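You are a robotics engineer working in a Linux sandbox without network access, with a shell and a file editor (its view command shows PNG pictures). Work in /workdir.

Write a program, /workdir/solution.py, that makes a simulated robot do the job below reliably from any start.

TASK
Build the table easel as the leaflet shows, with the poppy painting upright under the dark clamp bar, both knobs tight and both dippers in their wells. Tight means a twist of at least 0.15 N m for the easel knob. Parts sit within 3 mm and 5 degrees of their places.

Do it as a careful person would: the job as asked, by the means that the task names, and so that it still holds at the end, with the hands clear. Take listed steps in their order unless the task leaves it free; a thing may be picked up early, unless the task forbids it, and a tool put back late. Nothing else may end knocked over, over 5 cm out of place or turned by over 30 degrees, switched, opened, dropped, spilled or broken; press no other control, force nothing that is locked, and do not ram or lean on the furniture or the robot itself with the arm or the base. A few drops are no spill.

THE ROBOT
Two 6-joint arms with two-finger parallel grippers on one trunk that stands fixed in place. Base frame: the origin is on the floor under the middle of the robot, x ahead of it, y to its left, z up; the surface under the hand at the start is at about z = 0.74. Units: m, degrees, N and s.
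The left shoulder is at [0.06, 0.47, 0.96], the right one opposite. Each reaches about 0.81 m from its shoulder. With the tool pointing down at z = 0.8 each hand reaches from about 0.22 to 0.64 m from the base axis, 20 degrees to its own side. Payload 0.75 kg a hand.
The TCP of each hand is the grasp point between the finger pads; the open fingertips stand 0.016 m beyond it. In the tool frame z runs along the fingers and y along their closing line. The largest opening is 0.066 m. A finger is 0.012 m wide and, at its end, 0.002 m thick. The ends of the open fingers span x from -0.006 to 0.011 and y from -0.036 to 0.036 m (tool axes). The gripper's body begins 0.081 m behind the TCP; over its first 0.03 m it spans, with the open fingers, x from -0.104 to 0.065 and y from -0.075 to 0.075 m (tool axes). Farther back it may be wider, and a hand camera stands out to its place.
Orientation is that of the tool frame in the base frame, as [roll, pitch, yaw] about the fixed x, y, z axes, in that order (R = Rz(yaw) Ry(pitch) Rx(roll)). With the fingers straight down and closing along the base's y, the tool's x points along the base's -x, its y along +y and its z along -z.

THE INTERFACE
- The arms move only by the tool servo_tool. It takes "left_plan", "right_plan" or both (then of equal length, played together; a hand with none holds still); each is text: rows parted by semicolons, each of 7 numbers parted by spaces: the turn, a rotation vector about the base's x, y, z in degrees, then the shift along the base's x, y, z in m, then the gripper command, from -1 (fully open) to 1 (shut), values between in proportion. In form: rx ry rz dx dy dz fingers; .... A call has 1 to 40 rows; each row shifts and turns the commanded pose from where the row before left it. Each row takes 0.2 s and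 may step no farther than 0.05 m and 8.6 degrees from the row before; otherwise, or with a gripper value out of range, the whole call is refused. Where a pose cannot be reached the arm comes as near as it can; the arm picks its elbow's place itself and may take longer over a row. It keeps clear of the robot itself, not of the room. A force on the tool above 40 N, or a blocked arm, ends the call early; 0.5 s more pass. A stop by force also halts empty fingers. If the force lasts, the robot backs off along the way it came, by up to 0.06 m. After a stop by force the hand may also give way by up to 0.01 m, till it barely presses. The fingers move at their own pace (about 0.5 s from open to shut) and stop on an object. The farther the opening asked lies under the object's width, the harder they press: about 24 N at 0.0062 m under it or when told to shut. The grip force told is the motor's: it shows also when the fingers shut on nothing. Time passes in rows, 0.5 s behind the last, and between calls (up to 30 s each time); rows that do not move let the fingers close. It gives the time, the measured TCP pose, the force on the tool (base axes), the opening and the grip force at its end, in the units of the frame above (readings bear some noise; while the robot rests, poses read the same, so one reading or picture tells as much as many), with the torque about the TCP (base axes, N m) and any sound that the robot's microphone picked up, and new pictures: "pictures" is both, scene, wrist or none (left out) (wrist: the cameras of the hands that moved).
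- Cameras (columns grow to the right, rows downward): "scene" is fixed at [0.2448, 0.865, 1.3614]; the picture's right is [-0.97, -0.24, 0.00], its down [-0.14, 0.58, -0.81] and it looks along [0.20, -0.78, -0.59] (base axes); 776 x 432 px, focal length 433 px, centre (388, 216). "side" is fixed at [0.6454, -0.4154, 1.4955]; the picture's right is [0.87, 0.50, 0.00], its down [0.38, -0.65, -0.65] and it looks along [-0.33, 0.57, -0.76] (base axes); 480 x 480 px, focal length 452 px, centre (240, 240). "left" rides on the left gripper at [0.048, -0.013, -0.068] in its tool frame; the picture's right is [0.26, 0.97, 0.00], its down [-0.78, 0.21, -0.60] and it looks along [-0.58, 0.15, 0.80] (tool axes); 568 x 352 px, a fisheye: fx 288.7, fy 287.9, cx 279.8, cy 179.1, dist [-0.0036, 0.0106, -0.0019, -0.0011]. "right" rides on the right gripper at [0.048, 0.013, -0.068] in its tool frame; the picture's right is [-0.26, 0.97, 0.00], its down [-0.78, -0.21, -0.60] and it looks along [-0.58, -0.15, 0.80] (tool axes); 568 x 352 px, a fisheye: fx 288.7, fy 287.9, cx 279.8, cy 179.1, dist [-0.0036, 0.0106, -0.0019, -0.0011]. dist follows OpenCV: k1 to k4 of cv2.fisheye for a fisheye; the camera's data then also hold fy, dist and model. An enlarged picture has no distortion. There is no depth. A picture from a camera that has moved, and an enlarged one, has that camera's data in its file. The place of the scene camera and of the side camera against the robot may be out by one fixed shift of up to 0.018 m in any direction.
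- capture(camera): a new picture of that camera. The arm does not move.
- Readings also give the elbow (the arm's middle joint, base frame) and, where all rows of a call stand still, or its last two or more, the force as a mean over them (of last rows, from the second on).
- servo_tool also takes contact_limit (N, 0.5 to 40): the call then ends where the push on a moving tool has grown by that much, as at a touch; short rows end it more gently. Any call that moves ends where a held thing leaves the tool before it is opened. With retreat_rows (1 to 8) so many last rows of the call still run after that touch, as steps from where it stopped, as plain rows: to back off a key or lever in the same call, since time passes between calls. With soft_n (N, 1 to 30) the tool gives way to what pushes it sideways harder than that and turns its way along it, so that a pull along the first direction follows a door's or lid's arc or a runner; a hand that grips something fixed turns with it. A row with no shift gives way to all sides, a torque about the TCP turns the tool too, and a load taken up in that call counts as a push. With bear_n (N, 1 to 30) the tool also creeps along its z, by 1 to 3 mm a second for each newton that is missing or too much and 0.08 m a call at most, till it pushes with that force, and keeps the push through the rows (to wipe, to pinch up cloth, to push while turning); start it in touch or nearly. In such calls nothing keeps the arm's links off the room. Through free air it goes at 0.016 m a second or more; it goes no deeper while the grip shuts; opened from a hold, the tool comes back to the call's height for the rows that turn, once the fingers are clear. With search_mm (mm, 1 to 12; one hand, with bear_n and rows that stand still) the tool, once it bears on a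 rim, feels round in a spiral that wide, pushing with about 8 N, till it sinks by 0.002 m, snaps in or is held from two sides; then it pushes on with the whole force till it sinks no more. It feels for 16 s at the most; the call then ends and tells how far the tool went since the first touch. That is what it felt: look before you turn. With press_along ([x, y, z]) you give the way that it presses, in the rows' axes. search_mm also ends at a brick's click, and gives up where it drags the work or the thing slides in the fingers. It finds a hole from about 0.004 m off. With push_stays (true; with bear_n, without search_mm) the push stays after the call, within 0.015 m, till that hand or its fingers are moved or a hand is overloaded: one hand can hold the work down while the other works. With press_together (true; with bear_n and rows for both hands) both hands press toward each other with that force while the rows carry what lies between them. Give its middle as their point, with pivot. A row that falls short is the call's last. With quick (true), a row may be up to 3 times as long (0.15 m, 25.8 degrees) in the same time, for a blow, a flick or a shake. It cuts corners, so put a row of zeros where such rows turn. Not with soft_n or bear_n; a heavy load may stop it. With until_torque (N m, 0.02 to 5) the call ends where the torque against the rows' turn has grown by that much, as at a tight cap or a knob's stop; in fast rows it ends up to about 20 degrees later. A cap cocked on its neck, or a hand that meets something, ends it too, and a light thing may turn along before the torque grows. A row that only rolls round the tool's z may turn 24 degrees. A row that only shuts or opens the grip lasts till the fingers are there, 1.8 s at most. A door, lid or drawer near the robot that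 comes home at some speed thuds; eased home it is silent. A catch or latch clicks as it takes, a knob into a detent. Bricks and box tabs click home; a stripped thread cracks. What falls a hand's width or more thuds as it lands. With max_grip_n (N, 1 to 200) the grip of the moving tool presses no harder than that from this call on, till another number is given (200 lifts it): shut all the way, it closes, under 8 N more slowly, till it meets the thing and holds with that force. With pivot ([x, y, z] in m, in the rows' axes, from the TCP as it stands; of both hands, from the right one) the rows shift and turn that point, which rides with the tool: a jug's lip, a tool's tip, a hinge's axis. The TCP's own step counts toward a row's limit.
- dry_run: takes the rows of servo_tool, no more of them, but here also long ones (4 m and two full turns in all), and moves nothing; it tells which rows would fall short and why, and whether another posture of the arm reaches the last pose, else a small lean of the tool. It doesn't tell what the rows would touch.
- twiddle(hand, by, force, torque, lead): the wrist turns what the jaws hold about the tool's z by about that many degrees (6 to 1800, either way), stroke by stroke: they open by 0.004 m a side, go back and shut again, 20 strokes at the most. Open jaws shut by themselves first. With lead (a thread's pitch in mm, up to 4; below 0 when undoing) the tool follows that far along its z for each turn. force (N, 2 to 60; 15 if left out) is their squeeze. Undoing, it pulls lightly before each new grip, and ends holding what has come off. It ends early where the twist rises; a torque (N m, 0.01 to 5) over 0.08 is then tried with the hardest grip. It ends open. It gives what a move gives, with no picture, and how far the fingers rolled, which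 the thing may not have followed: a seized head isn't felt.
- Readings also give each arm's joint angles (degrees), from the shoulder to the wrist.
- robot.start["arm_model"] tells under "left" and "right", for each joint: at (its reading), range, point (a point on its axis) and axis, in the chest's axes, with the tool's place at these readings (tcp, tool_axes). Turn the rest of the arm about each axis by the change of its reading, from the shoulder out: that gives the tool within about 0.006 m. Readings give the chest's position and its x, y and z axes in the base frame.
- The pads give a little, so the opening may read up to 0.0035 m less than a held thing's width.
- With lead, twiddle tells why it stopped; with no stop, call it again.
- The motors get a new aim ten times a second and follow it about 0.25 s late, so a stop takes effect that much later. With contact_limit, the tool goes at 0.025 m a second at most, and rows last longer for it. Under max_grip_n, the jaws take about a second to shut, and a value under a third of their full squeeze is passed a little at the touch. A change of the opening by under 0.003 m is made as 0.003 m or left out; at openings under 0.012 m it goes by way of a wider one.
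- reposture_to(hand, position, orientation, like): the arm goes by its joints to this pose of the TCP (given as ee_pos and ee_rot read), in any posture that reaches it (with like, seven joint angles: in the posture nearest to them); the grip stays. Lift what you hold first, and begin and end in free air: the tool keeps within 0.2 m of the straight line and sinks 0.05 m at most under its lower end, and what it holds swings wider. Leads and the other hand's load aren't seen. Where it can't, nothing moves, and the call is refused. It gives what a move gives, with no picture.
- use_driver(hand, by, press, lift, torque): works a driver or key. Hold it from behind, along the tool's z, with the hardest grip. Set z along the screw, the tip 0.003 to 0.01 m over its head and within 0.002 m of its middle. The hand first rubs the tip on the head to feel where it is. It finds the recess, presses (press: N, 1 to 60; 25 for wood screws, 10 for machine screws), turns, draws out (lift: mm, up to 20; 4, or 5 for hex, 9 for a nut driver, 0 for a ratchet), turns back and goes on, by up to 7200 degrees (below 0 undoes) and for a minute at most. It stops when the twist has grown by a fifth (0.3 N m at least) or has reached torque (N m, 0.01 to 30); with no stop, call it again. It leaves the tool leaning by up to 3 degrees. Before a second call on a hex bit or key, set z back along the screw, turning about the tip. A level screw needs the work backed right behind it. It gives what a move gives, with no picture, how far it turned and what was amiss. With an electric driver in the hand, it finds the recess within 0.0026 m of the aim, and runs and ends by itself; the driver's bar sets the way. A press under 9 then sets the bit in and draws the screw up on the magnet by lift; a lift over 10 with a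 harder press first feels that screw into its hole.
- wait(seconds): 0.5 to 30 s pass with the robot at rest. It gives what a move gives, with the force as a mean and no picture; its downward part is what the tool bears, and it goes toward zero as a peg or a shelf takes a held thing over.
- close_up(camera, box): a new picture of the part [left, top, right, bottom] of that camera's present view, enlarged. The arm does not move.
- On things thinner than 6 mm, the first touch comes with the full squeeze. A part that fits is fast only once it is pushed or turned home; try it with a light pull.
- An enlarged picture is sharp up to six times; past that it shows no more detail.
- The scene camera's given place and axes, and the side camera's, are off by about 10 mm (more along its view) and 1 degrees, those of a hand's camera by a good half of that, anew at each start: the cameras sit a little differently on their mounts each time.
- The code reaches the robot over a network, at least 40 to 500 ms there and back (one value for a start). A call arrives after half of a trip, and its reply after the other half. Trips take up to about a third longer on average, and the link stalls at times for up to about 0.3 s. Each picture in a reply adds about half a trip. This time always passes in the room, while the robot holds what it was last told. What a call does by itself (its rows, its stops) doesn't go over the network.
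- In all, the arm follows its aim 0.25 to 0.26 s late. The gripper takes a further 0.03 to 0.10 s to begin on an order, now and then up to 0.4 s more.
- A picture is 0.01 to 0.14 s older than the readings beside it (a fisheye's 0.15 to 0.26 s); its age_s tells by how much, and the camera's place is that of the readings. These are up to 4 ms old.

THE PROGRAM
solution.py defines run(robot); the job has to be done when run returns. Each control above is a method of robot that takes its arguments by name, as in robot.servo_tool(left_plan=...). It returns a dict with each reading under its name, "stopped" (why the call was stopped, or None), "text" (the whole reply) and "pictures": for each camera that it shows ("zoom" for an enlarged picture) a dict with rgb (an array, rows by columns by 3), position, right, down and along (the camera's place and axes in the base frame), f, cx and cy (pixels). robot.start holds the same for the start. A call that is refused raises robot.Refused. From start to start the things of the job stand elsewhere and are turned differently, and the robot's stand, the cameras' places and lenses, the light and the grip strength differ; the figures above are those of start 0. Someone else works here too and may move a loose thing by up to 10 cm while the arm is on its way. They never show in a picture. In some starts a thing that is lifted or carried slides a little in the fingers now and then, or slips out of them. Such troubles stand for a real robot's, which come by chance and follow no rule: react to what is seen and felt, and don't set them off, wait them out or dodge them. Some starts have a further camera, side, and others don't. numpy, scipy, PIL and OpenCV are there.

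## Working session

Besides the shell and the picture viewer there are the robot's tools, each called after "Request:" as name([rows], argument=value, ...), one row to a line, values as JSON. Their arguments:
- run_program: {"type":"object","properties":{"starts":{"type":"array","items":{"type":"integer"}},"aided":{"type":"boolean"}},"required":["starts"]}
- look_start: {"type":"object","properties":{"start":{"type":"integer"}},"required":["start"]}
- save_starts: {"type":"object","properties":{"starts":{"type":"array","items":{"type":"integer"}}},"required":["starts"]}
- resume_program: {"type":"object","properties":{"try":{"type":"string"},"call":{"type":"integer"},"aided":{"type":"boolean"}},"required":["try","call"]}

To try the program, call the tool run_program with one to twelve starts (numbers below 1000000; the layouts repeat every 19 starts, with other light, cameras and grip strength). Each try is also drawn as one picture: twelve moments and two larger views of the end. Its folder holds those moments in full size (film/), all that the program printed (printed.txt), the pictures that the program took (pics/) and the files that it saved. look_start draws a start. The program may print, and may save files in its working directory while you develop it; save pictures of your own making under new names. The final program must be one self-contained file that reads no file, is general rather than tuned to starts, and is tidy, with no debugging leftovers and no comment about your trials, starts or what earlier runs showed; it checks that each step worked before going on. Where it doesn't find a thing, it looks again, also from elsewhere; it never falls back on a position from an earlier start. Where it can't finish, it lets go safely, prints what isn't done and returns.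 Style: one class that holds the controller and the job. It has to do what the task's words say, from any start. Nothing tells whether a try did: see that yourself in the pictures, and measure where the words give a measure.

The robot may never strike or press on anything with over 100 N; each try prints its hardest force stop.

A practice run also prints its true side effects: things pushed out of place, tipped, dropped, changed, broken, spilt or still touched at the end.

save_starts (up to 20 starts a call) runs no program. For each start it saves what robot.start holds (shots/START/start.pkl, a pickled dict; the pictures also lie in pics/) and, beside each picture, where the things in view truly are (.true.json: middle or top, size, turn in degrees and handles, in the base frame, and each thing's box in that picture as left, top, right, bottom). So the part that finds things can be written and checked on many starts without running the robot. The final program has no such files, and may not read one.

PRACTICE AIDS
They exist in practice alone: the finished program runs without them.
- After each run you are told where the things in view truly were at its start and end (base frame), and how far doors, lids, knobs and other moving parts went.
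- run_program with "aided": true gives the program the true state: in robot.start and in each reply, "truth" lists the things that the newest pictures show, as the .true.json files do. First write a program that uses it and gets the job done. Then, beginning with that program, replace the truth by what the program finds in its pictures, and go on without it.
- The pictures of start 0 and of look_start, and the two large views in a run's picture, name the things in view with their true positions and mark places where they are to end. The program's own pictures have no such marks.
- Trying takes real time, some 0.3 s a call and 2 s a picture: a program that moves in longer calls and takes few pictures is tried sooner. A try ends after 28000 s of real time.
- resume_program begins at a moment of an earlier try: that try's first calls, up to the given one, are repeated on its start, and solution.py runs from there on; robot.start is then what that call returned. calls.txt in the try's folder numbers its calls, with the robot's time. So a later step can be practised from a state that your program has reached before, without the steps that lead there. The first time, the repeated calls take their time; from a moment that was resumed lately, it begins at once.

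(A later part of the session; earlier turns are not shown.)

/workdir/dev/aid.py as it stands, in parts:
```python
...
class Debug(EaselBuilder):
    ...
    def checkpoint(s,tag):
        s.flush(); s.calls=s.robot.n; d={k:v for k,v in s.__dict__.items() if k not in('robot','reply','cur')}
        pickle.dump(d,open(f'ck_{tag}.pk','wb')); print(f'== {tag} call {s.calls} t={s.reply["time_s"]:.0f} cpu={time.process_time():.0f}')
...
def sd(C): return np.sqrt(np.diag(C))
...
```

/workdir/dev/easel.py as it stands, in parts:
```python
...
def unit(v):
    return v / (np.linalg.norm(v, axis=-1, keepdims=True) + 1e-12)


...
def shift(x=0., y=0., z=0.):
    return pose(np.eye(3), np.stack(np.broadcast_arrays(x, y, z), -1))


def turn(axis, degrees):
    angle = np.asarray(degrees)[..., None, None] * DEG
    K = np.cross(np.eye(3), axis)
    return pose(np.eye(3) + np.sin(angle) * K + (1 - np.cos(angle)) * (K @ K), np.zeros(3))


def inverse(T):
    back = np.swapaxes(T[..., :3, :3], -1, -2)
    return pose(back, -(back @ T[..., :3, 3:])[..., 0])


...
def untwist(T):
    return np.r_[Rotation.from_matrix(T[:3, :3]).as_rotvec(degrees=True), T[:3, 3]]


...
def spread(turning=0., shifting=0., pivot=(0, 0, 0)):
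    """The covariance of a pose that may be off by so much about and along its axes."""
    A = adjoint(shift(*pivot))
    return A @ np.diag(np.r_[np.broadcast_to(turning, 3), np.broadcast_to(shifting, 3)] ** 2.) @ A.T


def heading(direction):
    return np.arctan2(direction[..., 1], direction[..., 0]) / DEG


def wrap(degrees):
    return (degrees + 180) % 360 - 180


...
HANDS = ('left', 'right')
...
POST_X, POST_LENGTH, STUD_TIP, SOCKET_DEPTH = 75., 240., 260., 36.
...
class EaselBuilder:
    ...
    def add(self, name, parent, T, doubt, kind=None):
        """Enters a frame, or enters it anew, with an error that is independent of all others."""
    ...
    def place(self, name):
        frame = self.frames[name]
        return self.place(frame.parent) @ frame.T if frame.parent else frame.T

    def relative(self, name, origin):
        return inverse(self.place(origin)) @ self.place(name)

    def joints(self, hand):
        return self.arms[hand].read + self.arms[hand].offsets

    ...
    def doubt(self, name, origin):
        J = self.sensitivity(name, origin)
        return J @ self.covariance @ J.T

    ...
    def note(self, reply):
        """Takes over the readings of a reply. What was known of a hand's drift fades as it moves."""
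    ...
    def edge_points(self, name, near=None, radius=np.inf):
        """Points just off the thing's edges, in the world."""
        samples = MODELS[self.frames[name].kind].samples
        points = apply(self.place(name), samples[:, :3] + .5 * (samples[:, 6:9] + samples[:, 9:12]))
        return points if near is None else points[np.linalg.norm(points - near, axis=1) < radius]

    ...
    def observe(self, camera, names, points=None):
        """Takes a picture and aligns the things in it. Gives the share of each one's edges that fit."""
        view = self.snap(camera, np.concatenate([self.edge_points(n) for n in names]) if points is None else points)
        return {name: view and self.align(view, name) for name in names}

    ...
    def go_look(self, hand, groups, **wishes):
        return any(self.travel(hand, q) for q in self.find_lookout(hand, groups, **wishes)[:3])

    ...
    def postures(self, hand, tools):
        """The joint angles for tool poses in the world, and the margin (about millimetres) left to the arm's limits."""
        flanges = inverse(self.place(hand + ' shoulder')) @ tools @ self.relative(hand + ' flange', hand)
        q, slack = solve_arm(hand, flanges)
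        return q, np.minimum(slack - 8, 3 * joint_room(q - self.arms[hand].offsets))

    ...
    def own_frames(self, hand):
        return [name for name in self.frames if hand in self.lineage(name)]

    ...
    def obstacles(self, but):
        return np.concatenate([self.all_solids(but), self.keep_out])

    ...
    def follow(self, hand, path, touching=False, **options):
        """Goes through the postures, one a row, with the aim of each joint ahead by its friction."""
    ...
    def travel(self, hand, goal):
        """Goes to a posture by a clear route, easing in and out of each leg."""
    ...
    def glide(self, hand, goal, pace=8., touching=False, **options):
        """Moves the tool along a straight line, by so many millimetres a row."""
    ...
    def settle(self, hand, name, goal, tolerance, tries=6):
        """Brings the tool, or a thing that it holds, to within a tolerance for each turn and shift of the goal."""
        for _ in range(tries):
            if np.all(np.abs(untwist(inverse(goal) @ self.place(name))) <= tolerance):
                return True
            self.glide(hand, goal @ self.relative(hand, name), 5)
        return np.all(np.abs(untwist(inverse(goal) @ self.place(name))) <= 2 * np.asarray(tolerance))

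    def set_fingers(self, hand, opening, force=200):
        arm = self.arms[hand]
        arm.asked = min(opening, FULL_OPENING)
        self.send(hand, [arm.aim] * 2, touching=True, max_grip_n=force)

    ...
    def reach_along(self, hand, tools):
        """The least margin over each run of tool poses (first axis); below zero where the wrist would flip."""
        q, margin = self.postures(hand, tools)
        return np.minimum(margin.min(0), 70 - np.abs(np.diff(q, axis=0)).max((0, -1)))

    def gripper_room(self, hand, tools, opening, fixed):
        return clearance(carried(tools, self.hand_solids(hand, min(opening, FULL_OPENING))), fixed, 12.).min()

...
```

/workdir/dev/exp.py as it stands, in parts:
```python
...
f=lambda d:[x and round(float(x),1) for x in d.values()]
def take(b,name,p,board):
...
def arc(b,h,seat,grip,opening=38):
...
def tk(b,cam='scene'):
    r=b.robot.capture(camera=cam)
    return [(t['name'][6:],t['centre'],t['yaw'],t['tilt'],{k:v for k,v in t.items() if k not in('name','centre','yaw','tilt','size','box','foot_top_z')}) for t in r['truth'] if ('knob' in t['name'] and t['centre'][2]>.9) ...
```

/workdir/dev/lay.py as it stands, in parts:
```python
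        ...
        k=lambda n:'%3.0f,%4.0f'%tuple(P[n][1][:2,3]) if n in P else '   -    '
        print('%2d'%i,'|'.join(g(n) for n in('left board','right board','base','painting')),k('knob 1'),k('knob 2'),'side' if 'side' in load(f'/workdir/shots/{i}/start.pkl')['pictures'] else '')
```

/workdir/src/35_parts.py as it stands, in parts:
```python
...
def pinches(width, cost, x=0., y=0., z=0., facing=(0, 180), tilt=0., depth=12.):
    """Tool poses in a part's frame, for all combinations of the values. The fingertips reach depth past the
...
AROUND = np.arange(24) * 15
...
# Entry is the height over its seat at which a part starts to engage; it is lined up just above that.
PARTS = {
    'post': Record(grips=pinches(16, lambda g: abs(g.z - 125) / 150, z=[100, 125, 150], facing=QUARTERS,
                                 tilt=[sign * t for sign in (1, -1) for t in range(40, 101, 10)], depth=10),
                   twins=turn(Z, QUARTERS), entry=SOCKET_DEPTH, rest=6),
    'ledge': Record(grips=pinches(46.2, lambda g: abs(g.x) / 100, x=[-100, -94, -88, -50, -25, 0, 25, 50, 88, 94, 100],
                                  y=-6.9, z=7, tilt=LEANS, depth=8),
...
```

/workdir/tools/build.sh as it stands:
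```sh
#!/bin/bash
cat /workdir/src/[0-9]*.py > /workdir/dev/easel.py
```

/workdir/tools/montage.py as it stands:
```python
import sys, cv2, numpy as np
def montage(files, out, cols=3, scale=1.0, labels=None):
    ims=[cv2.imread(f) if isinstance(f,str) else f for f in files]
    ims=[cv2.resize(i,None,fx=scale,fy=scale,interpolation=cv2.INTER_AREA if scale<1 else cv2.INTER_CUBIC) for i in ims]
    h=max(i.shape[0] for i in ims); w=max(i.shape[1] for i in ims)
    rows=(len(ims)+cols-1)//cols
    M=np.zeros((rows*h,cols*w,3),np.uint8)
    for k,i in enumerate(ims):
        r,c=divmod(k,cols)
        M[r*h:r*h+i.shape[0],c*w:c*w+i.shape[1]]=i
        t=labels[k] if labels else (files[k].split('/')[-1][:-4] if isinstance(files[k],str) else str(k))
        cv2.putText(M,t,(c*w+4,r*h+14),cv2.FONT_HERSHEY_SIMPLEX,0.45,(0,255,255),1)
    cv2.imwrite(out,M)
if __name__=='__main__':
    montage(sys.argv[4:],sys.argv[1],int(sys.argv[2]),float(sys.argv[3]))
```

Request:
resume_program(try="017_start11", call=391, aided=true)

```text
start 11: the program ran to its end; ended at 995 s after 121 calls; force stops 0; side effects: none; picture: runs/018_start11/film.png
truly, at the start (base frame, m): easel base middle [0.45, 0.095, 0.773], turned -92.0 degrees; easel post middle [0.389, 0.451, 0.773], turned -85.0 degrees; water dipper middle [0.289, -0.127, 0.769], turned -85.0 degrees; easel post middle [0.394, 0.401, 0.773], turned -85.0 degrees; water dipper middle [0.297, -0.217, 0.769], turned -85.0 degrees; easel ledge middle [0.366, -0.165, 0.776], turned -85.0 degrees; poppy painting middle [0.542, -0.15, 0.824], turned -85.0 degrees; easel clamp bar middle [0.444, -0.159, 0.771], turned -85.0 degrees; easel head rail middle [0.399, 0.342, 0.772], turned 5.0 degrees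; easel knob middle [0.41, 0.272, 0.758], turned 39.0 degrees; easel knob middle [0.519, 0.3, 0.758], turned -159.0 degrees; easel parts board middle [0.408, -0.162, 0.759], turned -85.0 degrees; easel parts board middle [0.397, 0.361, 0.752], turned -85.0 degrees
truly, at the end (base frame, m): easel base middle [0.468, 0.131, 0.777], turned -118.0 degrees; easel post middle [0.531, 0.178, 0.901], turned -118.0 degrees; water dipper middle [0.289, -0.127, 0.769], turned -85.0 degrees; easel post middle [0.46, 0.047, 0.897], turned 152.0 degrees; water dipper middle [0.297, -0.217, 0.769], turned -85.0 degrees; easel ledge middle [0.475, 0.125, 0.819], turned -118.0 degrees; poppy painting middle [0.484, 0.119, 0.896], turned -118.0 degrees; easel clamp bar middle [0.504, 0.106, 0.974], turned -118.0 degrees; easel head rail middle [0.515, 0.1, 1.013], turned 61.0 degrees; easel knob middle [0.413, 0.276, 0.758], turned 40.0 degrees; easel knob middle [0.553, 0.163, 1.031], turned -148.0 degrees; easel leaflet middle [0.74, 0.07, 0.873], turned -81.0 degrees; easel parts board middle [0.408, -0.162, 0.759], turned -85.0 degrees; easel parts board middle [0.399, 0.365, 0.752], turned -84.0 degrees
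0.166, 1.031], 38.0, 10)]
4 True 807 [   0.06   -0.1  -133.99   -3.16   -0.57    5.06] T 0.12 [([0.451, 0.096, 0.773], -92.0, 0), ([0.508, 0.167, 1.03], -96.0, 10)]
5 True 941 [   0.11   -0.28 -134.09   -3.63   -0.88    3.33] T 0.12 [([0.451, 0.097, 0.773], -92.0, 0), ([0.508, 0.167, 1.03], 129.0, 11)]
6 True 1075 [  -0.01   -0.31 -133.84   -3.74   -2.03    3.2 ] T 0.1 [([0.451, 0.096, 0.773], -92.0, 0), ([0.508, 0.168, 1.03], -4.0, 11)]
7 True 1208 [   0.04   -0.28 -133.8    -3.38   -0.6     3.6 ] T 0.14 [([0.451, 0.096, 0.773], -92.0, 0), ([0.508, 0.166, 1.029], -137.0, 11)]
8 True 1342 [   0.28   -0.35 -134.11   -3.69   -0.18    2.38] T 0.12 [([0.451, 0.096, 0.773], -92.0, 0), ([0.508, 0.166, 1.029], 88.0, 11)]
9 True 1477 [  -0.01    0.11 -134.2    -3.17   -1.18    2.77] T 0.1 [([0.451, 0.097, 0.773], -92.0, 0), ([0.507, 0.167, 1.029], -46.0, 10)]
10 True 1611 [   0.07   -0.01 -134.06   -3.83   -1.34    2.24] T 0.13 [([0.451, 0.097, 0.773], -92.0, 0), ([0.508, 0.166, 1.028], 180.0, 10)]
11 True 1745 [   0.01   -0.91 -134.48   -4.21   -2.48    3.08] T 0.15 [([0.451, 0.097, 0.773], -92.0, 0), ([0.508, 0.169, 1.031], 47.0, 10)]
== near call 462 t=886 cpu=1
12 True 1879 [  -0.15   -0.36 -134.07   -4.17   -1.17    1.41] T 0.11 [([0.451, 0.097, 0.773], -92.0, 0), ([0.508, 0.167, 1.028], -88.0, 10)]
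13 True 2013 [   0.05   -0.51 -133.91   -4.31   -0.72    1.31] T 0.12 [([0.451, 0.097, 0.773], -92.0, 0), ([0.509, 0.167, 1.027], 138.0, 11)]
14 True 2148 [  -0.2    -0.1  -134.35   -4.61   -1.62    1.95] T 0.15 [([0.451, 0.097, 0.773], -93.0, 0), ([0.508, 0.166, 1.027], 4.0, 10)]
15 True 2281 [   0.34   -1.58 -133.75   -5.83   -3.05   -0.34] T 0.4 [([0.452, 0.098, 0.773], -93.0, 0), ([0.508, 0.169, 1.028], -125.0, 10)]
  !! call 497 servo_tool stopped in row 8 (left hand): the held thing left the tool; the commanded pose is now the measured one ["left joints allow a turn about the tool's z of: [210.0, -130.0]", 'stopped in row 8 (left hand): the held thing left the tool; the commanded pose is now the measured one']
16 False 2316 [  0.1   -0.46 -34.8    8.56   3.14  -1.7 ] T -0.07 [([0.452, 0.098, 0.773], -93.0, 0), ([0.513, 0.172, 1.026], -123.0, 11)]
17 True 2450 [   0.29   -0.76 -134.36   -2.73   -1.15   -2.85] T 0.09 [([0.468, 0.131, 0.777], -118.0, 2), ([0.553, 0.163, 1.031], -148.0, 12)]
18 True 2584 [   0.28   -0.79 -133.96   -0.91   -2.36   -1.1 ] T 0.07 [([0.468, 0.131, 0.777], -118.0, 2), ([0.553, 0.163, 1.031], -148.0, 12)]
== knob call 512 t=995 cpu=1
```

```bash
cd /workdir; cat > solution.py <<'EOF'
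import sys; sys.path.insert(0,'/workdir/dev')
from exp import *
def run(robot):
    b=Debug(robot,'/workdir/runs/018_start11/ck_near.pk')
    h,o,name='left','right','knob 2'
    seat=lambda:b.place('head rail')@shift(SX,0,14)
    SX=75 if (b.place('head rail')@shift(75))[1,3]>100 else -75
    at=lambda z,phi:seat()@shift(z=z)@turn(Z,phi)
    lo,hi=-10,125; G=b.relative(h,name); total=1745; z=6.45-total/360
    T=lambda:round(float(b.reply[h+'_ft_torque']@seat()[:3,2]),2)
    E=lambda:untwist(inverse(at(0,hi))@b.place(h)@inverse(G))
    def back(top):
        b.set_fingers(h,38)
        b.follow(h,b.postures(h,np.r_[b.place(h)[None],at(z,np.linspace(hi+E()[2],top,18)[1:])@G])[0])
        b.settle(h,name,at(z,top),[1,1,3,1,1,1.5]); b.set_fingers(h,0)
    def go(a,c,pace,**k):
        phi=np.linspace(a,c,int(abs(a-c)/pace)+2)
        return b.follow(h,b.postures(h,at(z-1,phi)@G)[0],touching=True,**k)
    for k,lim in enumerate((.03,.06,.1)):
        back(hi); ok=go(hi,lo,4,until_torque=lim); total-=E()[2]; z=max(6.45-total/360,0)
        print(lim,ok,round(total),E(),T())
        while not ok and E()[2]>-120:
            total+=E()[2]; ok=go(hi+E()[2],lo,4,until_torque=lim); total-=E()[2]; print('  again',ok,round(total),E(),T())
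    back(hi); go(hi,hi-90,5); total-=E()[2]; z=0; print(total,T(),tk(b))
    back(hi); b.checkpoint('last'); a=hi
    for k in range(22):
        ok=go(a,a-3,4); a-=3; print(a-hi,E(),T(),b.reply[h+'_force'],b.arms[h].opening,[t[1:3] for t in tk(b)] if k>9 else '')
        if not ok: break
EOF
```

```text
(no output)
```

Request:
resume_program(try="018_start11", call=462, aided=true)

```text
start 11: the program ran to its end; ended at 994 s after 69 calls; force stops 0; side effects: none; picture: runs/019_start11/film.png
truly, at the start (base frame, m): easel base middle [0.45, 0.095, 0.773], turned -92.0 degrees; easel post middle [0.389, 0.451, 0.773], turned -85.0 degrees; water dipper middle [0.289, -0.127, 0.769], turned -85.0 degrees; easel post middle [0.394, 0.401, 0.773], turned -85.0 degrees; water dipper middle [0.297, -0.217, 0.769], turned -85.0 degrees; easel ledge middle [0.366, -0.165, 0.776], turned -85.0 degrees; poppy painting middle [0.542, -0.15, 0.824], turned -85.0 degrees; easel clamp bar middle [0.444, -0.159, 0.771], turned -85.0 degrees; easel head rail middle [0.399, 0.342, 0.772], turned 5.0 degrees; easel knob middle [0.41, 0.272, 0.758], turned 39.0 degrees; easel knob middle [0.519, 0.3, 0.758], turned -159.0 degrees; easel parts board middle [0.408, -0.162, 0.759], turned -85.0 degrees; easel parts board middle [0.397, 0.361, 0.752], turned -85.0 degrees
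truly, at the end (base frame, m): easel base middle [0.461, 0.105, 0.773], turned -99.0 degrees; easel post middle [0.503, 0.175, 0.896], turned -99.0 degrees; water dipper middle [0.289, -0.127, 0.769], turned -85.0 degrees; easel post middle [0.479, 0.027, 0.896], turned 171.0 degrees; water dipper middle [0.297, -0.217, 0.769], turned -85.0 degrees; easel ledge middle [0.47, 0.104, 0.815], turned -99.0 degrees; poppy painting middle [0.479, 0.104, 0.893], turned -99.0 degrees; easel clamp bar middle [0.501, 0.101, 0.971], turned -99.0 degrees; easel head rail middle [0.513, 0.1, 1.011], turned 80.0 degrees; easel knob middle [0.41, 0.272, 0.758], turned 39.0 degrees; easel knob middle [0.528, 0.172, 1.026], turned -109.0 degrees; easel leaflet middle [0.74, 0.07, 0.873], turned -81.0 degrees; easel parts board middle [0.397, 0.361, 0.752], turned -85.0 degrees; easel parts board middle [0.408, -0.162, 0.759], turned -85.0 degrees
.78   -3.2    -3.31    2.23] 0.17
2237.47159226608 0.15 [('base', [0.452, 0.098, 0.773], -93.0, 0, {}), ('knob', [0.511, 0.168, 1.027], -87.0, 11, {})]
== last call 503 t=976 cpu=1
-3 [ 0.05  0.31 -2.32 -0.48  0.86  0.35] 0.21 [8.1, -8.7, 5.1] 26.5 
-6 [ 0.32  0.19 -5.18 -1.07  0.61  0.2 ] 0.2 [6.2, -7.7, 4.1] 26.5 
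-9 [ 0.25  0.34 -7.9  -1.27  1.11  0.19] 0.28 [7.2, -6.8, 5.7] 26.5 
-12 [  0.21   0.12 -10.8   -1.64   1.06   0.18] 0.31 [5.9, -6.1, 4.9] 26.5 
-15 [  0.45   0.26 -13.72  -1.44   0.48   0.06] 0.32 [7.0, -7.1, 4.9] 26.5 
-18 [  0.63   0.33 -16.71  -1.74   0.26   0.12] 0.36 [6.4, -7.2, 4.0] 26.3 
-21 [  0.76   0.31 -19.6   -2.28   0.07   0.13] 0.35 [6.7, -6.5, 5.9] 26.3 
-24 [  0.9    0.25 -22.5   -2.19  -0.16  -0.28] 0.31 [5.6, -6.3, 4.7] 26.3 
-27 [  0.47   0.07 -25.51  -2.34  -0.21  -0.31] 0.24 [4.7, -5.2, 4.0] 25.9 
-30 [  0.5   -0.04 -28.6   -2.44  -0.41   0.05] 0.3 [5.2, -4.6, 3.8] 25.9 
-33 [  0.58  -0.12 -31.64  -2.41  -0.81   0.12] 0.31 [5.2, -4.0, 4.7] 25.7 [([0.453, 0.098, 0.773], -94.0), ([0.515, 0.169, 1.026], -104.0)]
-36 [  0.42   0.12 -34.34  -2.66  -0.87   0.11] 0.33 [4.6, -4.2, 3.1] 25.7 [([0.453, 0.098, 0.773], -94.0), ([0.516, 0.169, 1.026], -105.0)]
-39 [ -0.11   0.09 -38.12  -3.35  -1.98  -0.7 ] 0.07 [3.7, -3.1, 4.0] 23.0 [([0.455, 0.1, 0.773], -95.0), ([0.518, 0.169, 1.026], -106.0)]
-42 [ -0.37   0.37 -41.19  -5.78  -1.67  -0.28] 0.04 [5.2, -2.5, 3.7] 21.5 [([0.457, 0.102, 0.773], -96.0), ([0.522, 0.169, 1.026], -106.0)]
-45 [ -0.1    0.35 -43.8   -5.14  -2.71  -0.43] 0.05 [4.8, -2.2, 3.7] 20.5 [([0.457, 0.102, 0.773], -96.0), ([0.521, 0.169, 1.026], -106.0)]
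-48 [  0.07   0.33 -47.03  -5.19  -2.85   0.04] 0.06 [6.0, -1.9, 4.1] 19.900000000000002 [([0.457, 0.102, 0.773], -96.0), ([0.522, 0.168, 1.027], -106.0)]
-51 [ -0.34   0.2  -49.7   -5.33  -2.45   0.41] 0.11 [5.4, -2.2, 3.5] 19.5 [([0.457, 0.102, 0.773], -97.0), ([0.523, 0.168, 1.027], -107.0)]
-54 [  0.09   0.32 -52.58  -6.48  -2.31   0.8 ] 0.18 [5.0, -0.4, 4.2] 19.2 [([0.458, 0.102, 0.773], -97.0), ([0.524, 0.168, 1.027], -107.0)]
  !! call 530 servo_tool stopped in row 1 (left hand): the held thing left the tool; the commanded pose is now the measured one ["left joints allow a turn about the tool's z of: [180.0, -160.0]", 'stopped in row 1 (left hand): the held thing left the tool; the commanded pose is now the measured one']
-57 [  0.35  -0.01 -56.28  -0.48   1.06  -2.61] 0.04 [1.7, -1.0, 0.9] 0.0 [([0.461, 0.105, 0.773], -99.0), ([0.528, 0.172, 1.026], -109.0)]
```

```bash
cd /workdir; head -24 runs/019_start11/printed.txt | cut -c1-330; cd runs/017_start11; python3 ../../tools/montage.py /workdir/view/a.png 2 1 $(ls v*.jpg | tail -5 | head -4)
```

```text
0.03 True 1879 [   0.21   -0.05 -134.35   -3.9    -1.1     2.2 ] 0.12
  !! call 471 servo_tool stopped in row 5 (left hand): the torque grew by the amount asked; the commanded pose is now the measured one ["left joints allow a turn about the tool's z of: [240.0, -110.0]", 'stopped in row 5 (left hand): the torque grew by the amount asked; the commanded pose is now the measured one']
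0.06 False 1890 [  0.17   0.02 -10.94   0.09  -1.44   3.2 ] -0.11
  !! call 472 servo_tool stopped in row 4 (left hand): the torque grew by the amount asked; the commanded pose is now the measured one ["left joints allow a turn about the tool's z of: [230.0, -110.0]", 'stopped in row 4 (left hand): the torque grew by the amount asked; the commanded pose is now the measured one']
  again False 1893 [  0.     0.15 -13.65  -0.57  -1.22   3.33] -0.1
  !! call 473 servo_tool stopped in row 3 (left hand): the torque grew by the amount asked; the commanded pose is now the measured one ["left joints allow a turn about the tool's z of: [230.0, -110.0]", 'stopped in row 3 (left hand): the torque grew by the amount asked; the commanded pose is now the measured one']
  again False 1894 [  0.27   0.44 -15.12  -0.43  -2.     3.33] -0.09
  !! call 474 servo_tool stopped in row 4 (left hand): the torque grew by the amount asked; the commanded pose is now the measured one ["left joints allow a turn about the tool's z of: [230.0, -120.0]", 'stopped in row 4 (left hand): the torque grew by the amount asked; the commanded pose is now the measured one']
  again False 1902 [ -0.25   0.26 -22.8   -0.77  -0.7    1.2 ] -0.11
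  !! call 475 servo_tool stopped in row 3 (left hand): the torque grew by the amount asked; the commanded pose is now the measured one ["left joints allow a turn about the tool's z of: [230.0, -120.0]", 'stopped in row 3 (left hand): the torque grew by the amount asked; the commanded pose is now the measured one']
  again False 1903 [  0.12   0.58 -23.62  -0.08  -1.66   3.44] -0.09
  !! call 476 servo_tool stopped in row 4 (left hand): the torque grew by the amount asked; the commanded pose is now the measured one ["left joints allow a turn about the tool's z of: [220.0, -120.0]", 'stopped in row 4 (left hand): the torque grew by the amount asked; the commanded pose is now the measured one']
  again False 1906 [ -0.05   0.27 -26.66  -0.96  -0.74   2.53] -0.09
  !! call 477 servo_tool stopped in row 3 (left hand): the torque grew by the amount asked; the commanded pose is now the measured one ["left joints allow a turn about the tool's z of: [220.0, -120.0]", 'stopped in row 3 (left hand): the torque grew by the amount asked; the commanded pose is now the measured one']
  again False 1907 [ -0.09   0.16 -27.84  -0.09  -1.87   3.58] -0.09
  !! call 478 servo_tool stopped in row 3 (left hand): the torque grew by the amount asked; the commanded pose is now the measured one ["left joints allow a turn about the tool's z of: [220.0, -120.0]", 'stopped in row 3 (left hand): the torque grew by the amount asked; the commanded pose is now the measured one']
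  again False 1907 [  0.01   0.55 -27.93  -1.07  -0.49   3.6 ] -0.12
  !! call 479 servo_tool stopped in row 4 (left hand): the torque grew by the amount asked; the commanded pose is now the measured one ["left joints allow a turn about the tool's z of: [210.0, -130.0]", 'stopped in row 4 (left hand): the torque grew by the amount asked; the commanded pose is now the measured one']
  again False 1916 [ -0.14   0.14 -36.89  -1.12  -1.17   1.2 ] -0.11
  !! call 480 servo_tool stopped in row 4 (left hand): the torque grew by the amount asked; the commanded pose is now the measured one ["left joints allow a turn about the tool's z of: [210.0, -130.0]", 'stopped in row 4 (left hand): the torque grew by the amount asked; the commanded pose is now the measured one']
  again False 1919 [ -0.14   0.01 -39.45  -1.05  -2.71   1.99] -0.08
  !! call 481 servo_tool stopped in row 3 (left hand): the torque grew by the amount asked; the commanded pose is now the measured one ["left joints allow a turn about the tool's z of: [210.0, -140.0]", 'stopped in row 3 (left hand): the torque grew by the amount asked; the commanded pose is now the measured one']
  again False 1920 [ -0.31   0.24 -40.91  -0.18  -2.5    2.58] -0.07
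  !! call 482 servo_tool stopped in row 3 (left hand): the torque grew by the amount asked; the commanded pose is now the measured one ["left joints allow a turn about the tool's z of: [210.0, -140.0]", 'stopped in row 3 (left hand): the torque grew by the amount asked; the commanded pose is now the measured one']
```

View /workdir/view/a.png

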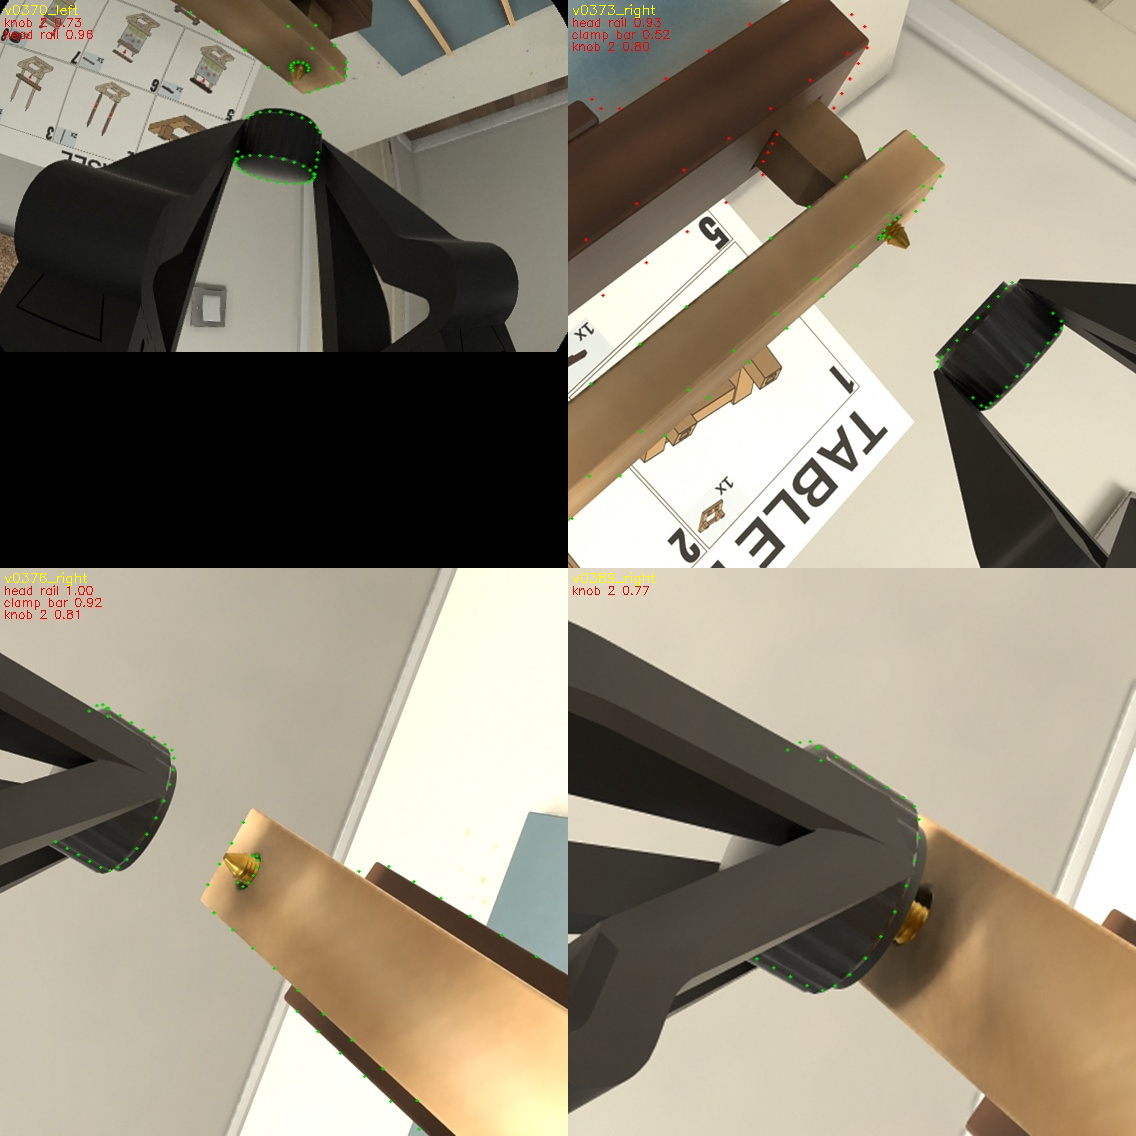

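```bash
cd /workdir; python3 - <<'EOF'
s=open('src/35_parts.py').read()
s=s.replace("PARTS = {\n","""PARTS = {
    'base': Record(grips=pinches(32, lambda g: abs(g.y + 25) / 100 + abs(g.tilt) / 100, x=[-POST_X, POST_X], y=[-28, 55, 85], z=14,
                                 facing=[90, 270], tilt=np.arange(-60, 61, 15), depth=6),
                   twins=np.eye(4)[None], entry=0, rest=3),
""")
open('src/35_parts.py','w').write(s)
EOF
tools/build.sh
cat > solution.py <<'EOF'
import sys; sys.path.insert(0,'/workdir/dev')
from exp import *
def run(robot):
    b=Debug(robot,'/workdir/runs/016_start11/ck_headrail.pk')
    h,o='left','right'
    b.add('head rail','base',b.relative('head rail','base'),spread(.7,1.5))
    g=PARTS['base'].grips; goal=shift(-105,15,0)@b.place('base'); backs=shift(z=[-55,-25,0])
    others=b.obstacles(HANDS+tuple(n for hand in HANDS for n in b.own_frames(hand)))
    m=np.minimum(b.reach_along(h,(b.place('base')@g.poses)@backs[:,None]),b.reach_along(h,(goal@g.poses)@backs[:,None]))
    room=np.array([b.gripper_room(h,b.place('base')@p@backs,48,others) for p in g.poses]); i=np.argmax(np.minimum(m,40)/40+np.minimum(room,7)/7-g.costs-1e3*(room<2)); print(m[i],room[i],g.poses[i][:3,2:].T)
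    grip=g.poses[i]; b.set_fingers(h,48)
    print('pre',b.travel(h,b.postures(h,b.place('base')@grip@shift(z=-55))[0]),f(b.observe(h,['base','ledge'])))
    b.glide(h,b.place('base')@grip@shift(z=-20)); print(b.settle(h,h,b.place('base')@grip,[.7,.7,.7,1.5,1,1.5])); b.set_fingers(h,0); print(b.arms[h].opening,b.reply[h+'_force'])
    G=b.relative(h,'base'); b.glide(h,goal@G,5,touching=True); print(untwist(inverse(goal@G)@b.place(h)),b.reply[h+'_force'],tk(b))
    b.add('base','table',inverse(b.place('table'))@shift(*(b.place(h)-goal@G)[:2,3],0)@goal,spread([0,0,3],[4,4,0]))
    b.set_fingers(h,46); b.glide(h,b.place(h)@shift(z=-55)); print(f(b.observe(h,['base','ledge'])),untwist(b.place('base')),tk(b))
    name='knob 2'; grip=pinches(27.6,lambda g:0,z=11,facing=0,tilt=0,depth=7).poses[0]
    seat=lambda:b.place('head rail')@shift(SX,0,14)
    SX=75 if (b.place('head rail')@shift(75))[1,3]>100 else -75
    lo,hi=arc(b,h,seat(),grip); print(lo,hi); hi=(lo+hi)/2
    src=b.place(name)@turn(Z,AROUND); m=b.reach_along(h,(src@grip)@shift(z=[-55,-25,0])[:,None])
    others=b.obstacles(HANDS+tuple(n for hand in HANDS for n in b.own_frames(hand)))
    room=np.array([b.gripper_room(h,s@grip@shift(z=[-55,-25,0]),44,others) for s in src]); i=np.argmax(np.minimum(m,40)+np.minimum(room,7)*5-1e3*(room<2)); print(m[i],room[i])
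    b.add(name,'table',inverse(b.place('table'))@src[i],spread([.3,.3,0],[2,2,.4]))
    p=Record(hand=h,grip=grip,width=27.6)
    take(b,name,p,'left board')
    at=lambda z,phi:seat()@shift(z=z)@turn(Z,phi)
    print(b.travel(h,b.postures(h,at(24,hi)@b.relative(h,name))[0]),b.joints(h))
    refs=['head rail']
    print('own',f(b.observe(h,[name]+refs)),untwist(b.relative(name,h)@p.grip))
    for k in range(2):
        tip=at(6,0)[:3,3]; ray=None if k==0 else unit(np.cross(Z,np.cross(b.place(o+' camera')[:3,2],Z)))
        G=[b.edge_points(name)]+[b.edge_points(r,tip,80) for r in refs[:1]]
        print('look',b.go_look(o,G,across=ray),f(b.observe(o,refs+[name],np.concatenate(G))),untwist(b.relative(name,h)@p.grip),sd(b.doubt(name,refs[0])))
    print(b.settle(h,name,at(14,hi),[.8,.8,3,.5,.5,3]),untwist(inverse(at(0,hi))@b.place(name)))
    for z in (9,5,3):
        b.glide(h,at(z,hi)@b.relative(h,name),3,touching=True); print(z,untwist(inverse(at(0,hi))@b.place(name)),b.reply[h+'_force'])
    print(tk(b)); b.checkpoint('on')
    r=b.note(b.robot.twiddle(hand=h,by=1800,lead=1,torque=.05)); print(r['text'],tk(b)); b.checkpoint('five')
EOF
```

```text
(no output)
```

Request:
resume_program(try="016_start11", call=353, aided=true)

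```text
start 11: the program ran to its end; ended at 745 s after 47 calls; force stops 0; side effects: none; picture: runs/020_start11/film.png
truly, at the start (base frame, m): easel base middle [0.45, 0.095, 0.773], turned -92.0 degrees; easel post middle [0.389, 0.451, 0.773], turned -85.0 degrees; water dipper middle [0.289, -0.127, 0.769], turned -85.0 degrees; easel post middle [0.394, 0.401, 0.773], turned -85.0 degrees; water dipper middle [0.297, -0.217, 0.769], turned -85.0 degrees; easel ledge middle [0.366, -0.165, 0.776], turned -85.0 degrees; poppy painting middle [0.542, -0.15, 0.824], turned -85.0 degrees; easel clamp bar middle [0.444, -0.159, 0.771], turned -85.0 degrees; easel head rail middle [0.399, 0.342, 0.772], turned 5.0 degrees; easel knob middle [0.41, 0.272, 0.758], turned 39.0 degrees; easel knob middle [0.519, 0.3, 0.758], turned -159.0 degrees; easel parts board middle [0.408, -0.162, 0.759], turned -85.0 degrees; easel parts board middle [0.397, 0.361, 0.752], turned -85.0 degrees
truly, at the end (base frame, m): easel base middle [0.395, 0.087, 0.773], turned -63.0 degrees; easel post middle [0.388, 0.168, 0.896], turned -63.0 degrees; water dipper middle [0.289, -0.127, 0.769], turned -85.0 degrees; easel post middle [0.456, 0.034, 0.896], turned -153.0 degrees; water dipper middle [0.297, -0.217, 0.769], turned -85.0 degrees; easel ledge middle [0.403, 0.09, 0.815], turned -63.0 degrees; poppy painting middle [0.41, 0.098, 0.893], turned -63.0 degrees; easel clamp bar middle [0.43, 0.106, 0.971], turned -63.0 degrees; easel head rail middle [0.442, 0.112, 1.011], turned 117.0 degrees; easel knob middle [0.41, 0.272, 0.758], turned 39.0 degrees; easel knob middle [0.39, 0.206, 0.749], turned -122.0 degrees; easel parts board middle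 [0.397, 0.361, 0.752], turned -85.0 degrees; easel leaflet middle [0.74, 0.07, 0.873], turned -81.0 degrees; easel parts board middle [0.408, -0.162, 0.759], turned -85.0 degrees
-54.541706058353725 2.0057975706980073 [[ -0.    -0.5   -0.87]
 [-75.    62.6   21.16]]
pre True [1.0, 0.7]
False
0.0 [-17.3, 12.5, 3.2]
[-1.17  1.25 -0.92 -6.36 -1.69 15.55] [10.8, -3.6, -3.2] [('base', [0.399, 0.094, 0.773], -66.0, 0, {})]
[0.1, 0.3] [ -0.     0.02 -91.53 342.29 107.92 739.98] [('base', [0.395, 0.087, 0.773], -63.0, 0, {})]
-60.0 170.0
66.00683376927614 4.20659378661469
pre True [0.9, None]
at True 2 [0.9] [-0.08 -0.19  0.45 -0.3  -1.08  0.62]
close True 26.700000000000003 22.0
lifted [1.0] [-0.2  -2.3  -0.   -0.58 -0.02  0.73]
True [ 37.43  29.05  47.38   6.44 114.61   2.18]
own [0.9, 0.4] [-0.43 -2.1  -0.01 -0.63 -0.01  0.81]
look True [0.1, 0.8] [-0.17 -2.05 -0.   -0.58  0.01  0.73] [1.01 0.94 3.54 6.58 4.47 2.09]
look True [0.2, 0.8] [-0.11 -2.05 -0.   -0.58  0.02  0.71] [1.   0.89 3.54 6.57 4.46 2.08]
True [-0.01 -0.05 -0.17 -0.27  0.24 15.26]
9 [ 0.07 -0.17  0.03 -0.88 -0.59  7.95] [9.0, -7.2, 2.5]
5 [0.04 0.54 0.06 0.34 0.16 7.5 ] [9.2, -5.8, 6.6]
3 [ 0.05  0.78 -0.1  -0.35  0.19  6.76] [5.3, -2.2, 10.7]
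[('base', [0.395, 0.087, 0.773], -63.0, 0, {}), ('knob', [0.4, 0.18, 1.034], -68.0, 8, {})]
== on call 398 t=723 cpu=1
  !! call 399 twiddle the grip shut on nothing []
time_s: 744.5
left_ee_pos: [0.4053, 0.1802, 1.0418]
left_ee_rot: [-172.7, 10.0, 39.2]
left_force: [-1.0, 0.4, -0.8]
left_mean force: [-0.53, -0.04, -0.24]
left_ft_torque: [-0.07, -0.06, -0.03]
left_gripper_width: 0.0
left_grasp_force: 0.1
left_joint angles: [36.6, 25.9, 0.0, 57.7, 8.1, 105.8, -103.3]
left_elbow: [0.208, 0.3602, 1.2039]
right_ee_pos: [0.3356, 0.0271, 1.1389]
right_ee_rot: [130.2, 26.5, -172.7]
right_force: [0.7, 1.1, -0.7]
right_mean force: [1.22, 1.46, -0.01]
right_ft_torque: [0.0, 0.0, -0.02]
right_gripper_width: 0.0513
right_grasp_force: 0.0
right_joint angles: [54.9, 10.7, 0.0, 77.3, 26.6, 42.5, 23.6]
right_elbow: [0.1259, -0.3771, 1.2441]
chest position: [0.0001, 0.0002, 0.96]
chest axes: [[1.0, 0.0, 0.0], [0.0, 1.0, 0.0], [0.0, 0.0, 1.0]]
heard: thud
fingers rolled: 79.0
strokes: 2
stopped: the grip shut on nothing [('base', [0.395, 0.087, 0.773], -63.0, 0, {})]
== five call 400 t=744 cpu=2
```

```bash
cd /workdir; cut -c1-300 runs/020_start11/printed.txt | head -24
```

```text
-54.541706058353725 2.0057975706980073 [[ -0.    -0.5   -0.87]
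 [-75.    62.6   21.16]]
pre True [1.0, 0.7]
False
0.0 [-17.3, 12.5, 3.2]
[-1.17  1.25 -0.92 -6.36 -1.69 15.55] [10.8, -3.6, -3.2] [('base', [0.399, 0.094, 0.773], -66.0, 0, {})]
[0.1, 0.3] [ -0.     0.02 -91.53 342.29 107.92 739.98] [('base', [0.395, 0.087, 0.773], -63.0, 0, {})]
-60.0 170.0
66.00683376927614 4.20659378661469
pre True [0.9, None]
at True 2 [0.9] [-0.08 -0.19  0.45 -0.3  -1.08  0.62]
close True 26.700000000000003 22.0
lifted [1.0] [-0.2  -2.3  -0.   -0.58 -0.02  0.73]
True [ 37.43  29.05  47.38   6.44 114.61   2.18]
own [0.9, 0.4] [-0.43 -2.1  -0.01 -0.63 -0.01  0.81]
look True [0.1, 0.8] [-0.17 -2.05 -0.   -0.58  0.01  0.73] [1.01 0.94 3.54 6.58 4.47 2.09]
look True [0.2, 0.8] [-0.11 -2.05 -0.   -0.58  0.02  0.71] [1.   0.89 3.54 6.57 4.46 2.08]
True [-0.01 -0.05 -0.17 -0.27  0.24 15.26]
9 [ 0.07 -0.17  0.03 -0.88 -0.59  7.95] [9.0, -7.2, 2.5]
5 [0.04 0.54 0.06 0.34 0.16 7.5 ] [9.2, -5.8, 6.6]
3 [ 0.05  0.78 -0.1  -0.35  0.19  6.76] [5.3, -2.2, 10.7]
[('base', [0.395, 0.087, 0.773], -63.0, 0, {}), ('knob', [0.4, 0.18, 1.034], -68.0, 8, {})]
== on call 398 t=723 cpu=1
  !! call 399 twiddle the grip shut on nothing []
```

```bash
cd /workdir; python3 - <<'EOF'
s=open('solution.py').read()
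s=s.replace("g=PARTS['base'].grips; goal=shift(-105,15,0)@b.place('base')","g=PARTS['ledge'].grips; g=Record(poses=MAST@g.poses,costs=g.costs); goal=shift(-100,15,0)@b.place('base')")
s=s.replace("p@backs,48,others","p@backs,62,others").replace("b.set_fingers(h,48)","assert m[i]>0 and room[i]>2; b.set_fingers(h,62)").replace("b.set_fingers(h,46)","b.set_fingers(h,60)")
s=s.replace("print(b.arms[h].opening,b.reply[h+'_force'])","print(b.arms[h].opening,b.reply[h+'_force']); assert b.arms[h].opening>40")
s=s.replace("r=b.note(b.robot.twiddle(hand=h,by=1800,lead=1,torque=.05)); print(r['text'],tk(b))","r=b.note(b.robot.twiddle(hand=h,by=1800,lead=1,torque=.05)); print(r['text'][-200:],r['left_ee_pos'],r['left_joint angles'],tk(b))")
s=s.replace("    print(b.settle(h,name,at(14,hi)","    assert sd(b.doubt(name,refs[0]))[3:].max()<1.5\n    print(b.settle(h,name,at(14,hi)")
open('solution.py','w').write(s)
EOF
```

```text
(no output)
```

Request:
resume_program(try="016_start11", call=353, aided=true)

```text
start 11: the program ran to its end; ended at 779 s after 57 calls; force stops 0; side effects: none; picture: runs/021_start11/film.png
truly, at the start (base frame, m): easel base middle [0.45, 0.095, 0.773], turned -92.0 degrees; easel post middle [0.389, 0.451, 0.773], turned -85.0 degrees; water dipper middle [0.289, -0.127, 0.769], turned -85.0 degrees; easel post middle [0.394, 0.401, 0.773], turned -85.0 degrees; water dipper middle [0.297, -0.217, 0.769], turned -85.0 degrees; easel ledge middle [0.366, -0.165, 0.776], turned -85.0 degrees; poppy painting middle [0.542, -0.15, 0.824], turned -85.0 degrees; easel clamp bar middle [0.444, -0.159, 0.771], turned -85.0 degrees; easel head rail middle [0.399, 0.342, 0.772], turned 5.0 degrees; easel knob middle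 [0.41, 0.272, 0.758], turned 39.0 degrees; easel knob middle [0.519, 0.3, 0.758], turned -159.0 degrees; easel parts board middle [0.408, -0.162, 0.759], turned -85.0 degrees; easel parts board middle [0.397, 0.361, 0.752], turned -85.0 degrees
truly, at the end (base frame, m): easel base middle [0.36, 0.111, 0.773], turned -88.0 degrees; easel post middle [0.388, 0.187, 0.896], turned -88.0 degrees; water dipper middle [0.289, -0.127, 0.769], turned -85.0 degrees; easel post middle [0.392, 0.037, 0.896], turned -178.0 degrees; water dipper middle [0.297, -0.217, 0.769], turned -85.0 degrees; easel ledge middle [0.367, 0.112, 0.815], turned -88.0 degrees; poppy painting middle [0.378, 0.114, 0.893], turned -88.0 degrees; easel clamp bar middle [0.4, 0.113, 0.971], turned -88.0 degrees; easel head rail middle [0.413, 0.115, 1.011], turned 92.0 degrees; easel knob middle [0.41, 0.272, 0.758], turned 39.0 degrees; easel knob middle [0.414, 0.189, 1.032], turned -93.0 degrees; easel leaflet middle [0.74, 0.07, 0.873], turned -81.0 degrees; easel parts board middle [0.408, -0.162, 0.759], turned -85.0 degrees; easel parts board middle [0.397, 0.361, 0.752], turned -85.0 degrees
65.13604950047593 7.744068025621516 [[  0.82  -0.1   -0.56]
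 [-96.27   7.19  73.29]]
pre True [0.8, 0.9]
True
45.400000000000006 [-0.6, 0.1, 0.7]
[ 0.87  0.33 -1.16 -0.3  -5.29 -2.82] [8.4, -0.5, -0.4] [('base', [0.36, 0.11, 0.773], -88.0, 0, {})]
[0.9, 1.0] [ -0.     0.02 -88.06 359.78 110.5  739.96] [('base', [0.36, 0.11, 0.773], -88.0, 0, {})]
-60.0 165.0
66.00615423965652 4.2107822091030584
pre True [1.0, None]
at True 5 [0.9] [-0.02 -0.04 -0.35  0.25 -1.33  0.79]
close True 26.700000000000003 21.6
lifted [1.0] [-0.   -2.18  0.    0.41  0.04  0.98]
True [ 35.79  31.44  43.39   6.45 116.12   1.78]
own [0.9, 1.0] [-0.09 -2.02  0.    0.4   0.06  0.99]
look True [1.0, 0.9] [ 0.09 -1.73  0.    0.48  0.05  0.8 ] [0.83 0.67 1.82 0.32 0.35 0.33]
look True [0.9, 0.7] [-0.17 -1.68 -0.    0.48  0.02  0.8 ] [0.6  0.54 1.82 0.28 0.27 0.2 ]
True [-0.03  0.55 -0.21  0.12 -0.94 16.89]
9 [ 0.07 -0.26  0.17  0.11  0.19  6.61] [1.5, -0.6, 7.5]
5 [0.1  0.14 0.25 1.65 0.38 6.83] [8.7, -4.6, 5.5]
3 [ 0.12  0.5   0.32  1.39 -0.14  6.41] [8.3, -4.7, 17.6]
[('base', [0.36, 0.111, 0.773], -88.0, 0, {}), ('knob', [0.413, 0.189, 1.032], -67.0, 11, {})]
== on call 408 t=742 cpu=2
  !! call 409 twiddle the force on the tool changed by as much as was asked; the commanded pose is now the measured one []
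est axes: [[1.0, 0.0, 0.0], [0.0, 1.0, 0.0], [0.0, 0.0, 1.0]]
stopped: the force on the tool changed by as much as was asked; the commanded pose is now the measured one
fingers rolled: 26.0
strokes: 1 [0.4272, 0.1841, 1.0913] [34.2, 34.5, 0.0, 33.6, 10.1, 121.1, -59.8] [('base', [0.36, 0.111, 0.773], -88.0, 0, {}), ('knob', [0.414, 0.189, 1.032], -93.0, 11, {})]
== five call 410 t=779 cpu=2
```

```bash
cd /workdir; cat > solution.py <<'EOF'
import sys; sys.path.insert(0,'/workdir/dev')
from exp import *
def run(robot):
    b=Debug(robot,'/workdir/runs/021_start11/ck_on.pk')
    h,o,name='left','right','knob 2'
    seat=lambda:b.place('head rail')@shift(SX,0,14)
    SX=75 if (b.place('head rail')@shift(75))[1,3]>100 else -75
    at=lambda z,phi:seat()@shift(z=z)@turn(Z,phi)
    lo,hi=-55,160; G=b.relative(h,name); total=0; z=6.45
    T=lambda:round(float(b.reply[h+'_ft_torque']@-b.place(h)[:3,2]),3)
    mid=52.5
    def E():
        e=inverse(at(0,0))@b.place(h)@inverse(G); a=heading(e[:3,0]); a=mid+wrap(a-mid); return np.r_[untwist(turn(Z,-a)@e)[:2],a,e[:3,3]]
    def back(top):
        b.set_fingers(h,38)
        b.follow(h,b.postures(h,np.r_[b.place(h)[None],at(z,np.linspace(E()[2],top,28)[1:])@G])[0])
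        b.settle(h,name,at(z,top),[1,1,3,1,1,1.5]); b.set_fingers(h,0)
    def go(a,c,pace,**k):
        phi=np.linspace(a,c,int(abs(a-c)/pace)+2)
        return b.follow(h,b.postures(h,at(z-.5,phi)@G)[0],touching=True,**k)
    go(mid,lo,7); total+=mid-E()[2]; print(total,E(),T(),tk(b))
    while total<2000:
        back(hi); e=E()[2]; go(hi,max(lo,hi-(2010-total)),7); total+=e-E()[2]; z=max(6.45-total/360,0); print(round(total),E(),T(),b.arms[h].opening,tk(b)[1][1:3])
    back(hi); b.checkpoint('near'); a=hi; e=E()[2]; n=0; out=[]
    while n<12:
        if a<lo: total+=e-E()[2]; z=max(6.45-total/360,0); back(hi); a=hi; e=E()[2]
        st=8 if n==0 else 4
        ok=go(a,a-st,4); a-=st; n+=T()>.14 or n>0
        if n: print(round(total+e-E()[2]),E(),T(),b.arms[h].opening,[t[1:3] for t in tk(b)])
        else: out.append((round(total+e-E()[2]),T(),tk(b)[1][2]) if T()>.09 else T())
        if not ok or total>2700: break
    print(out)
EOF
```

```text
(no output)
```

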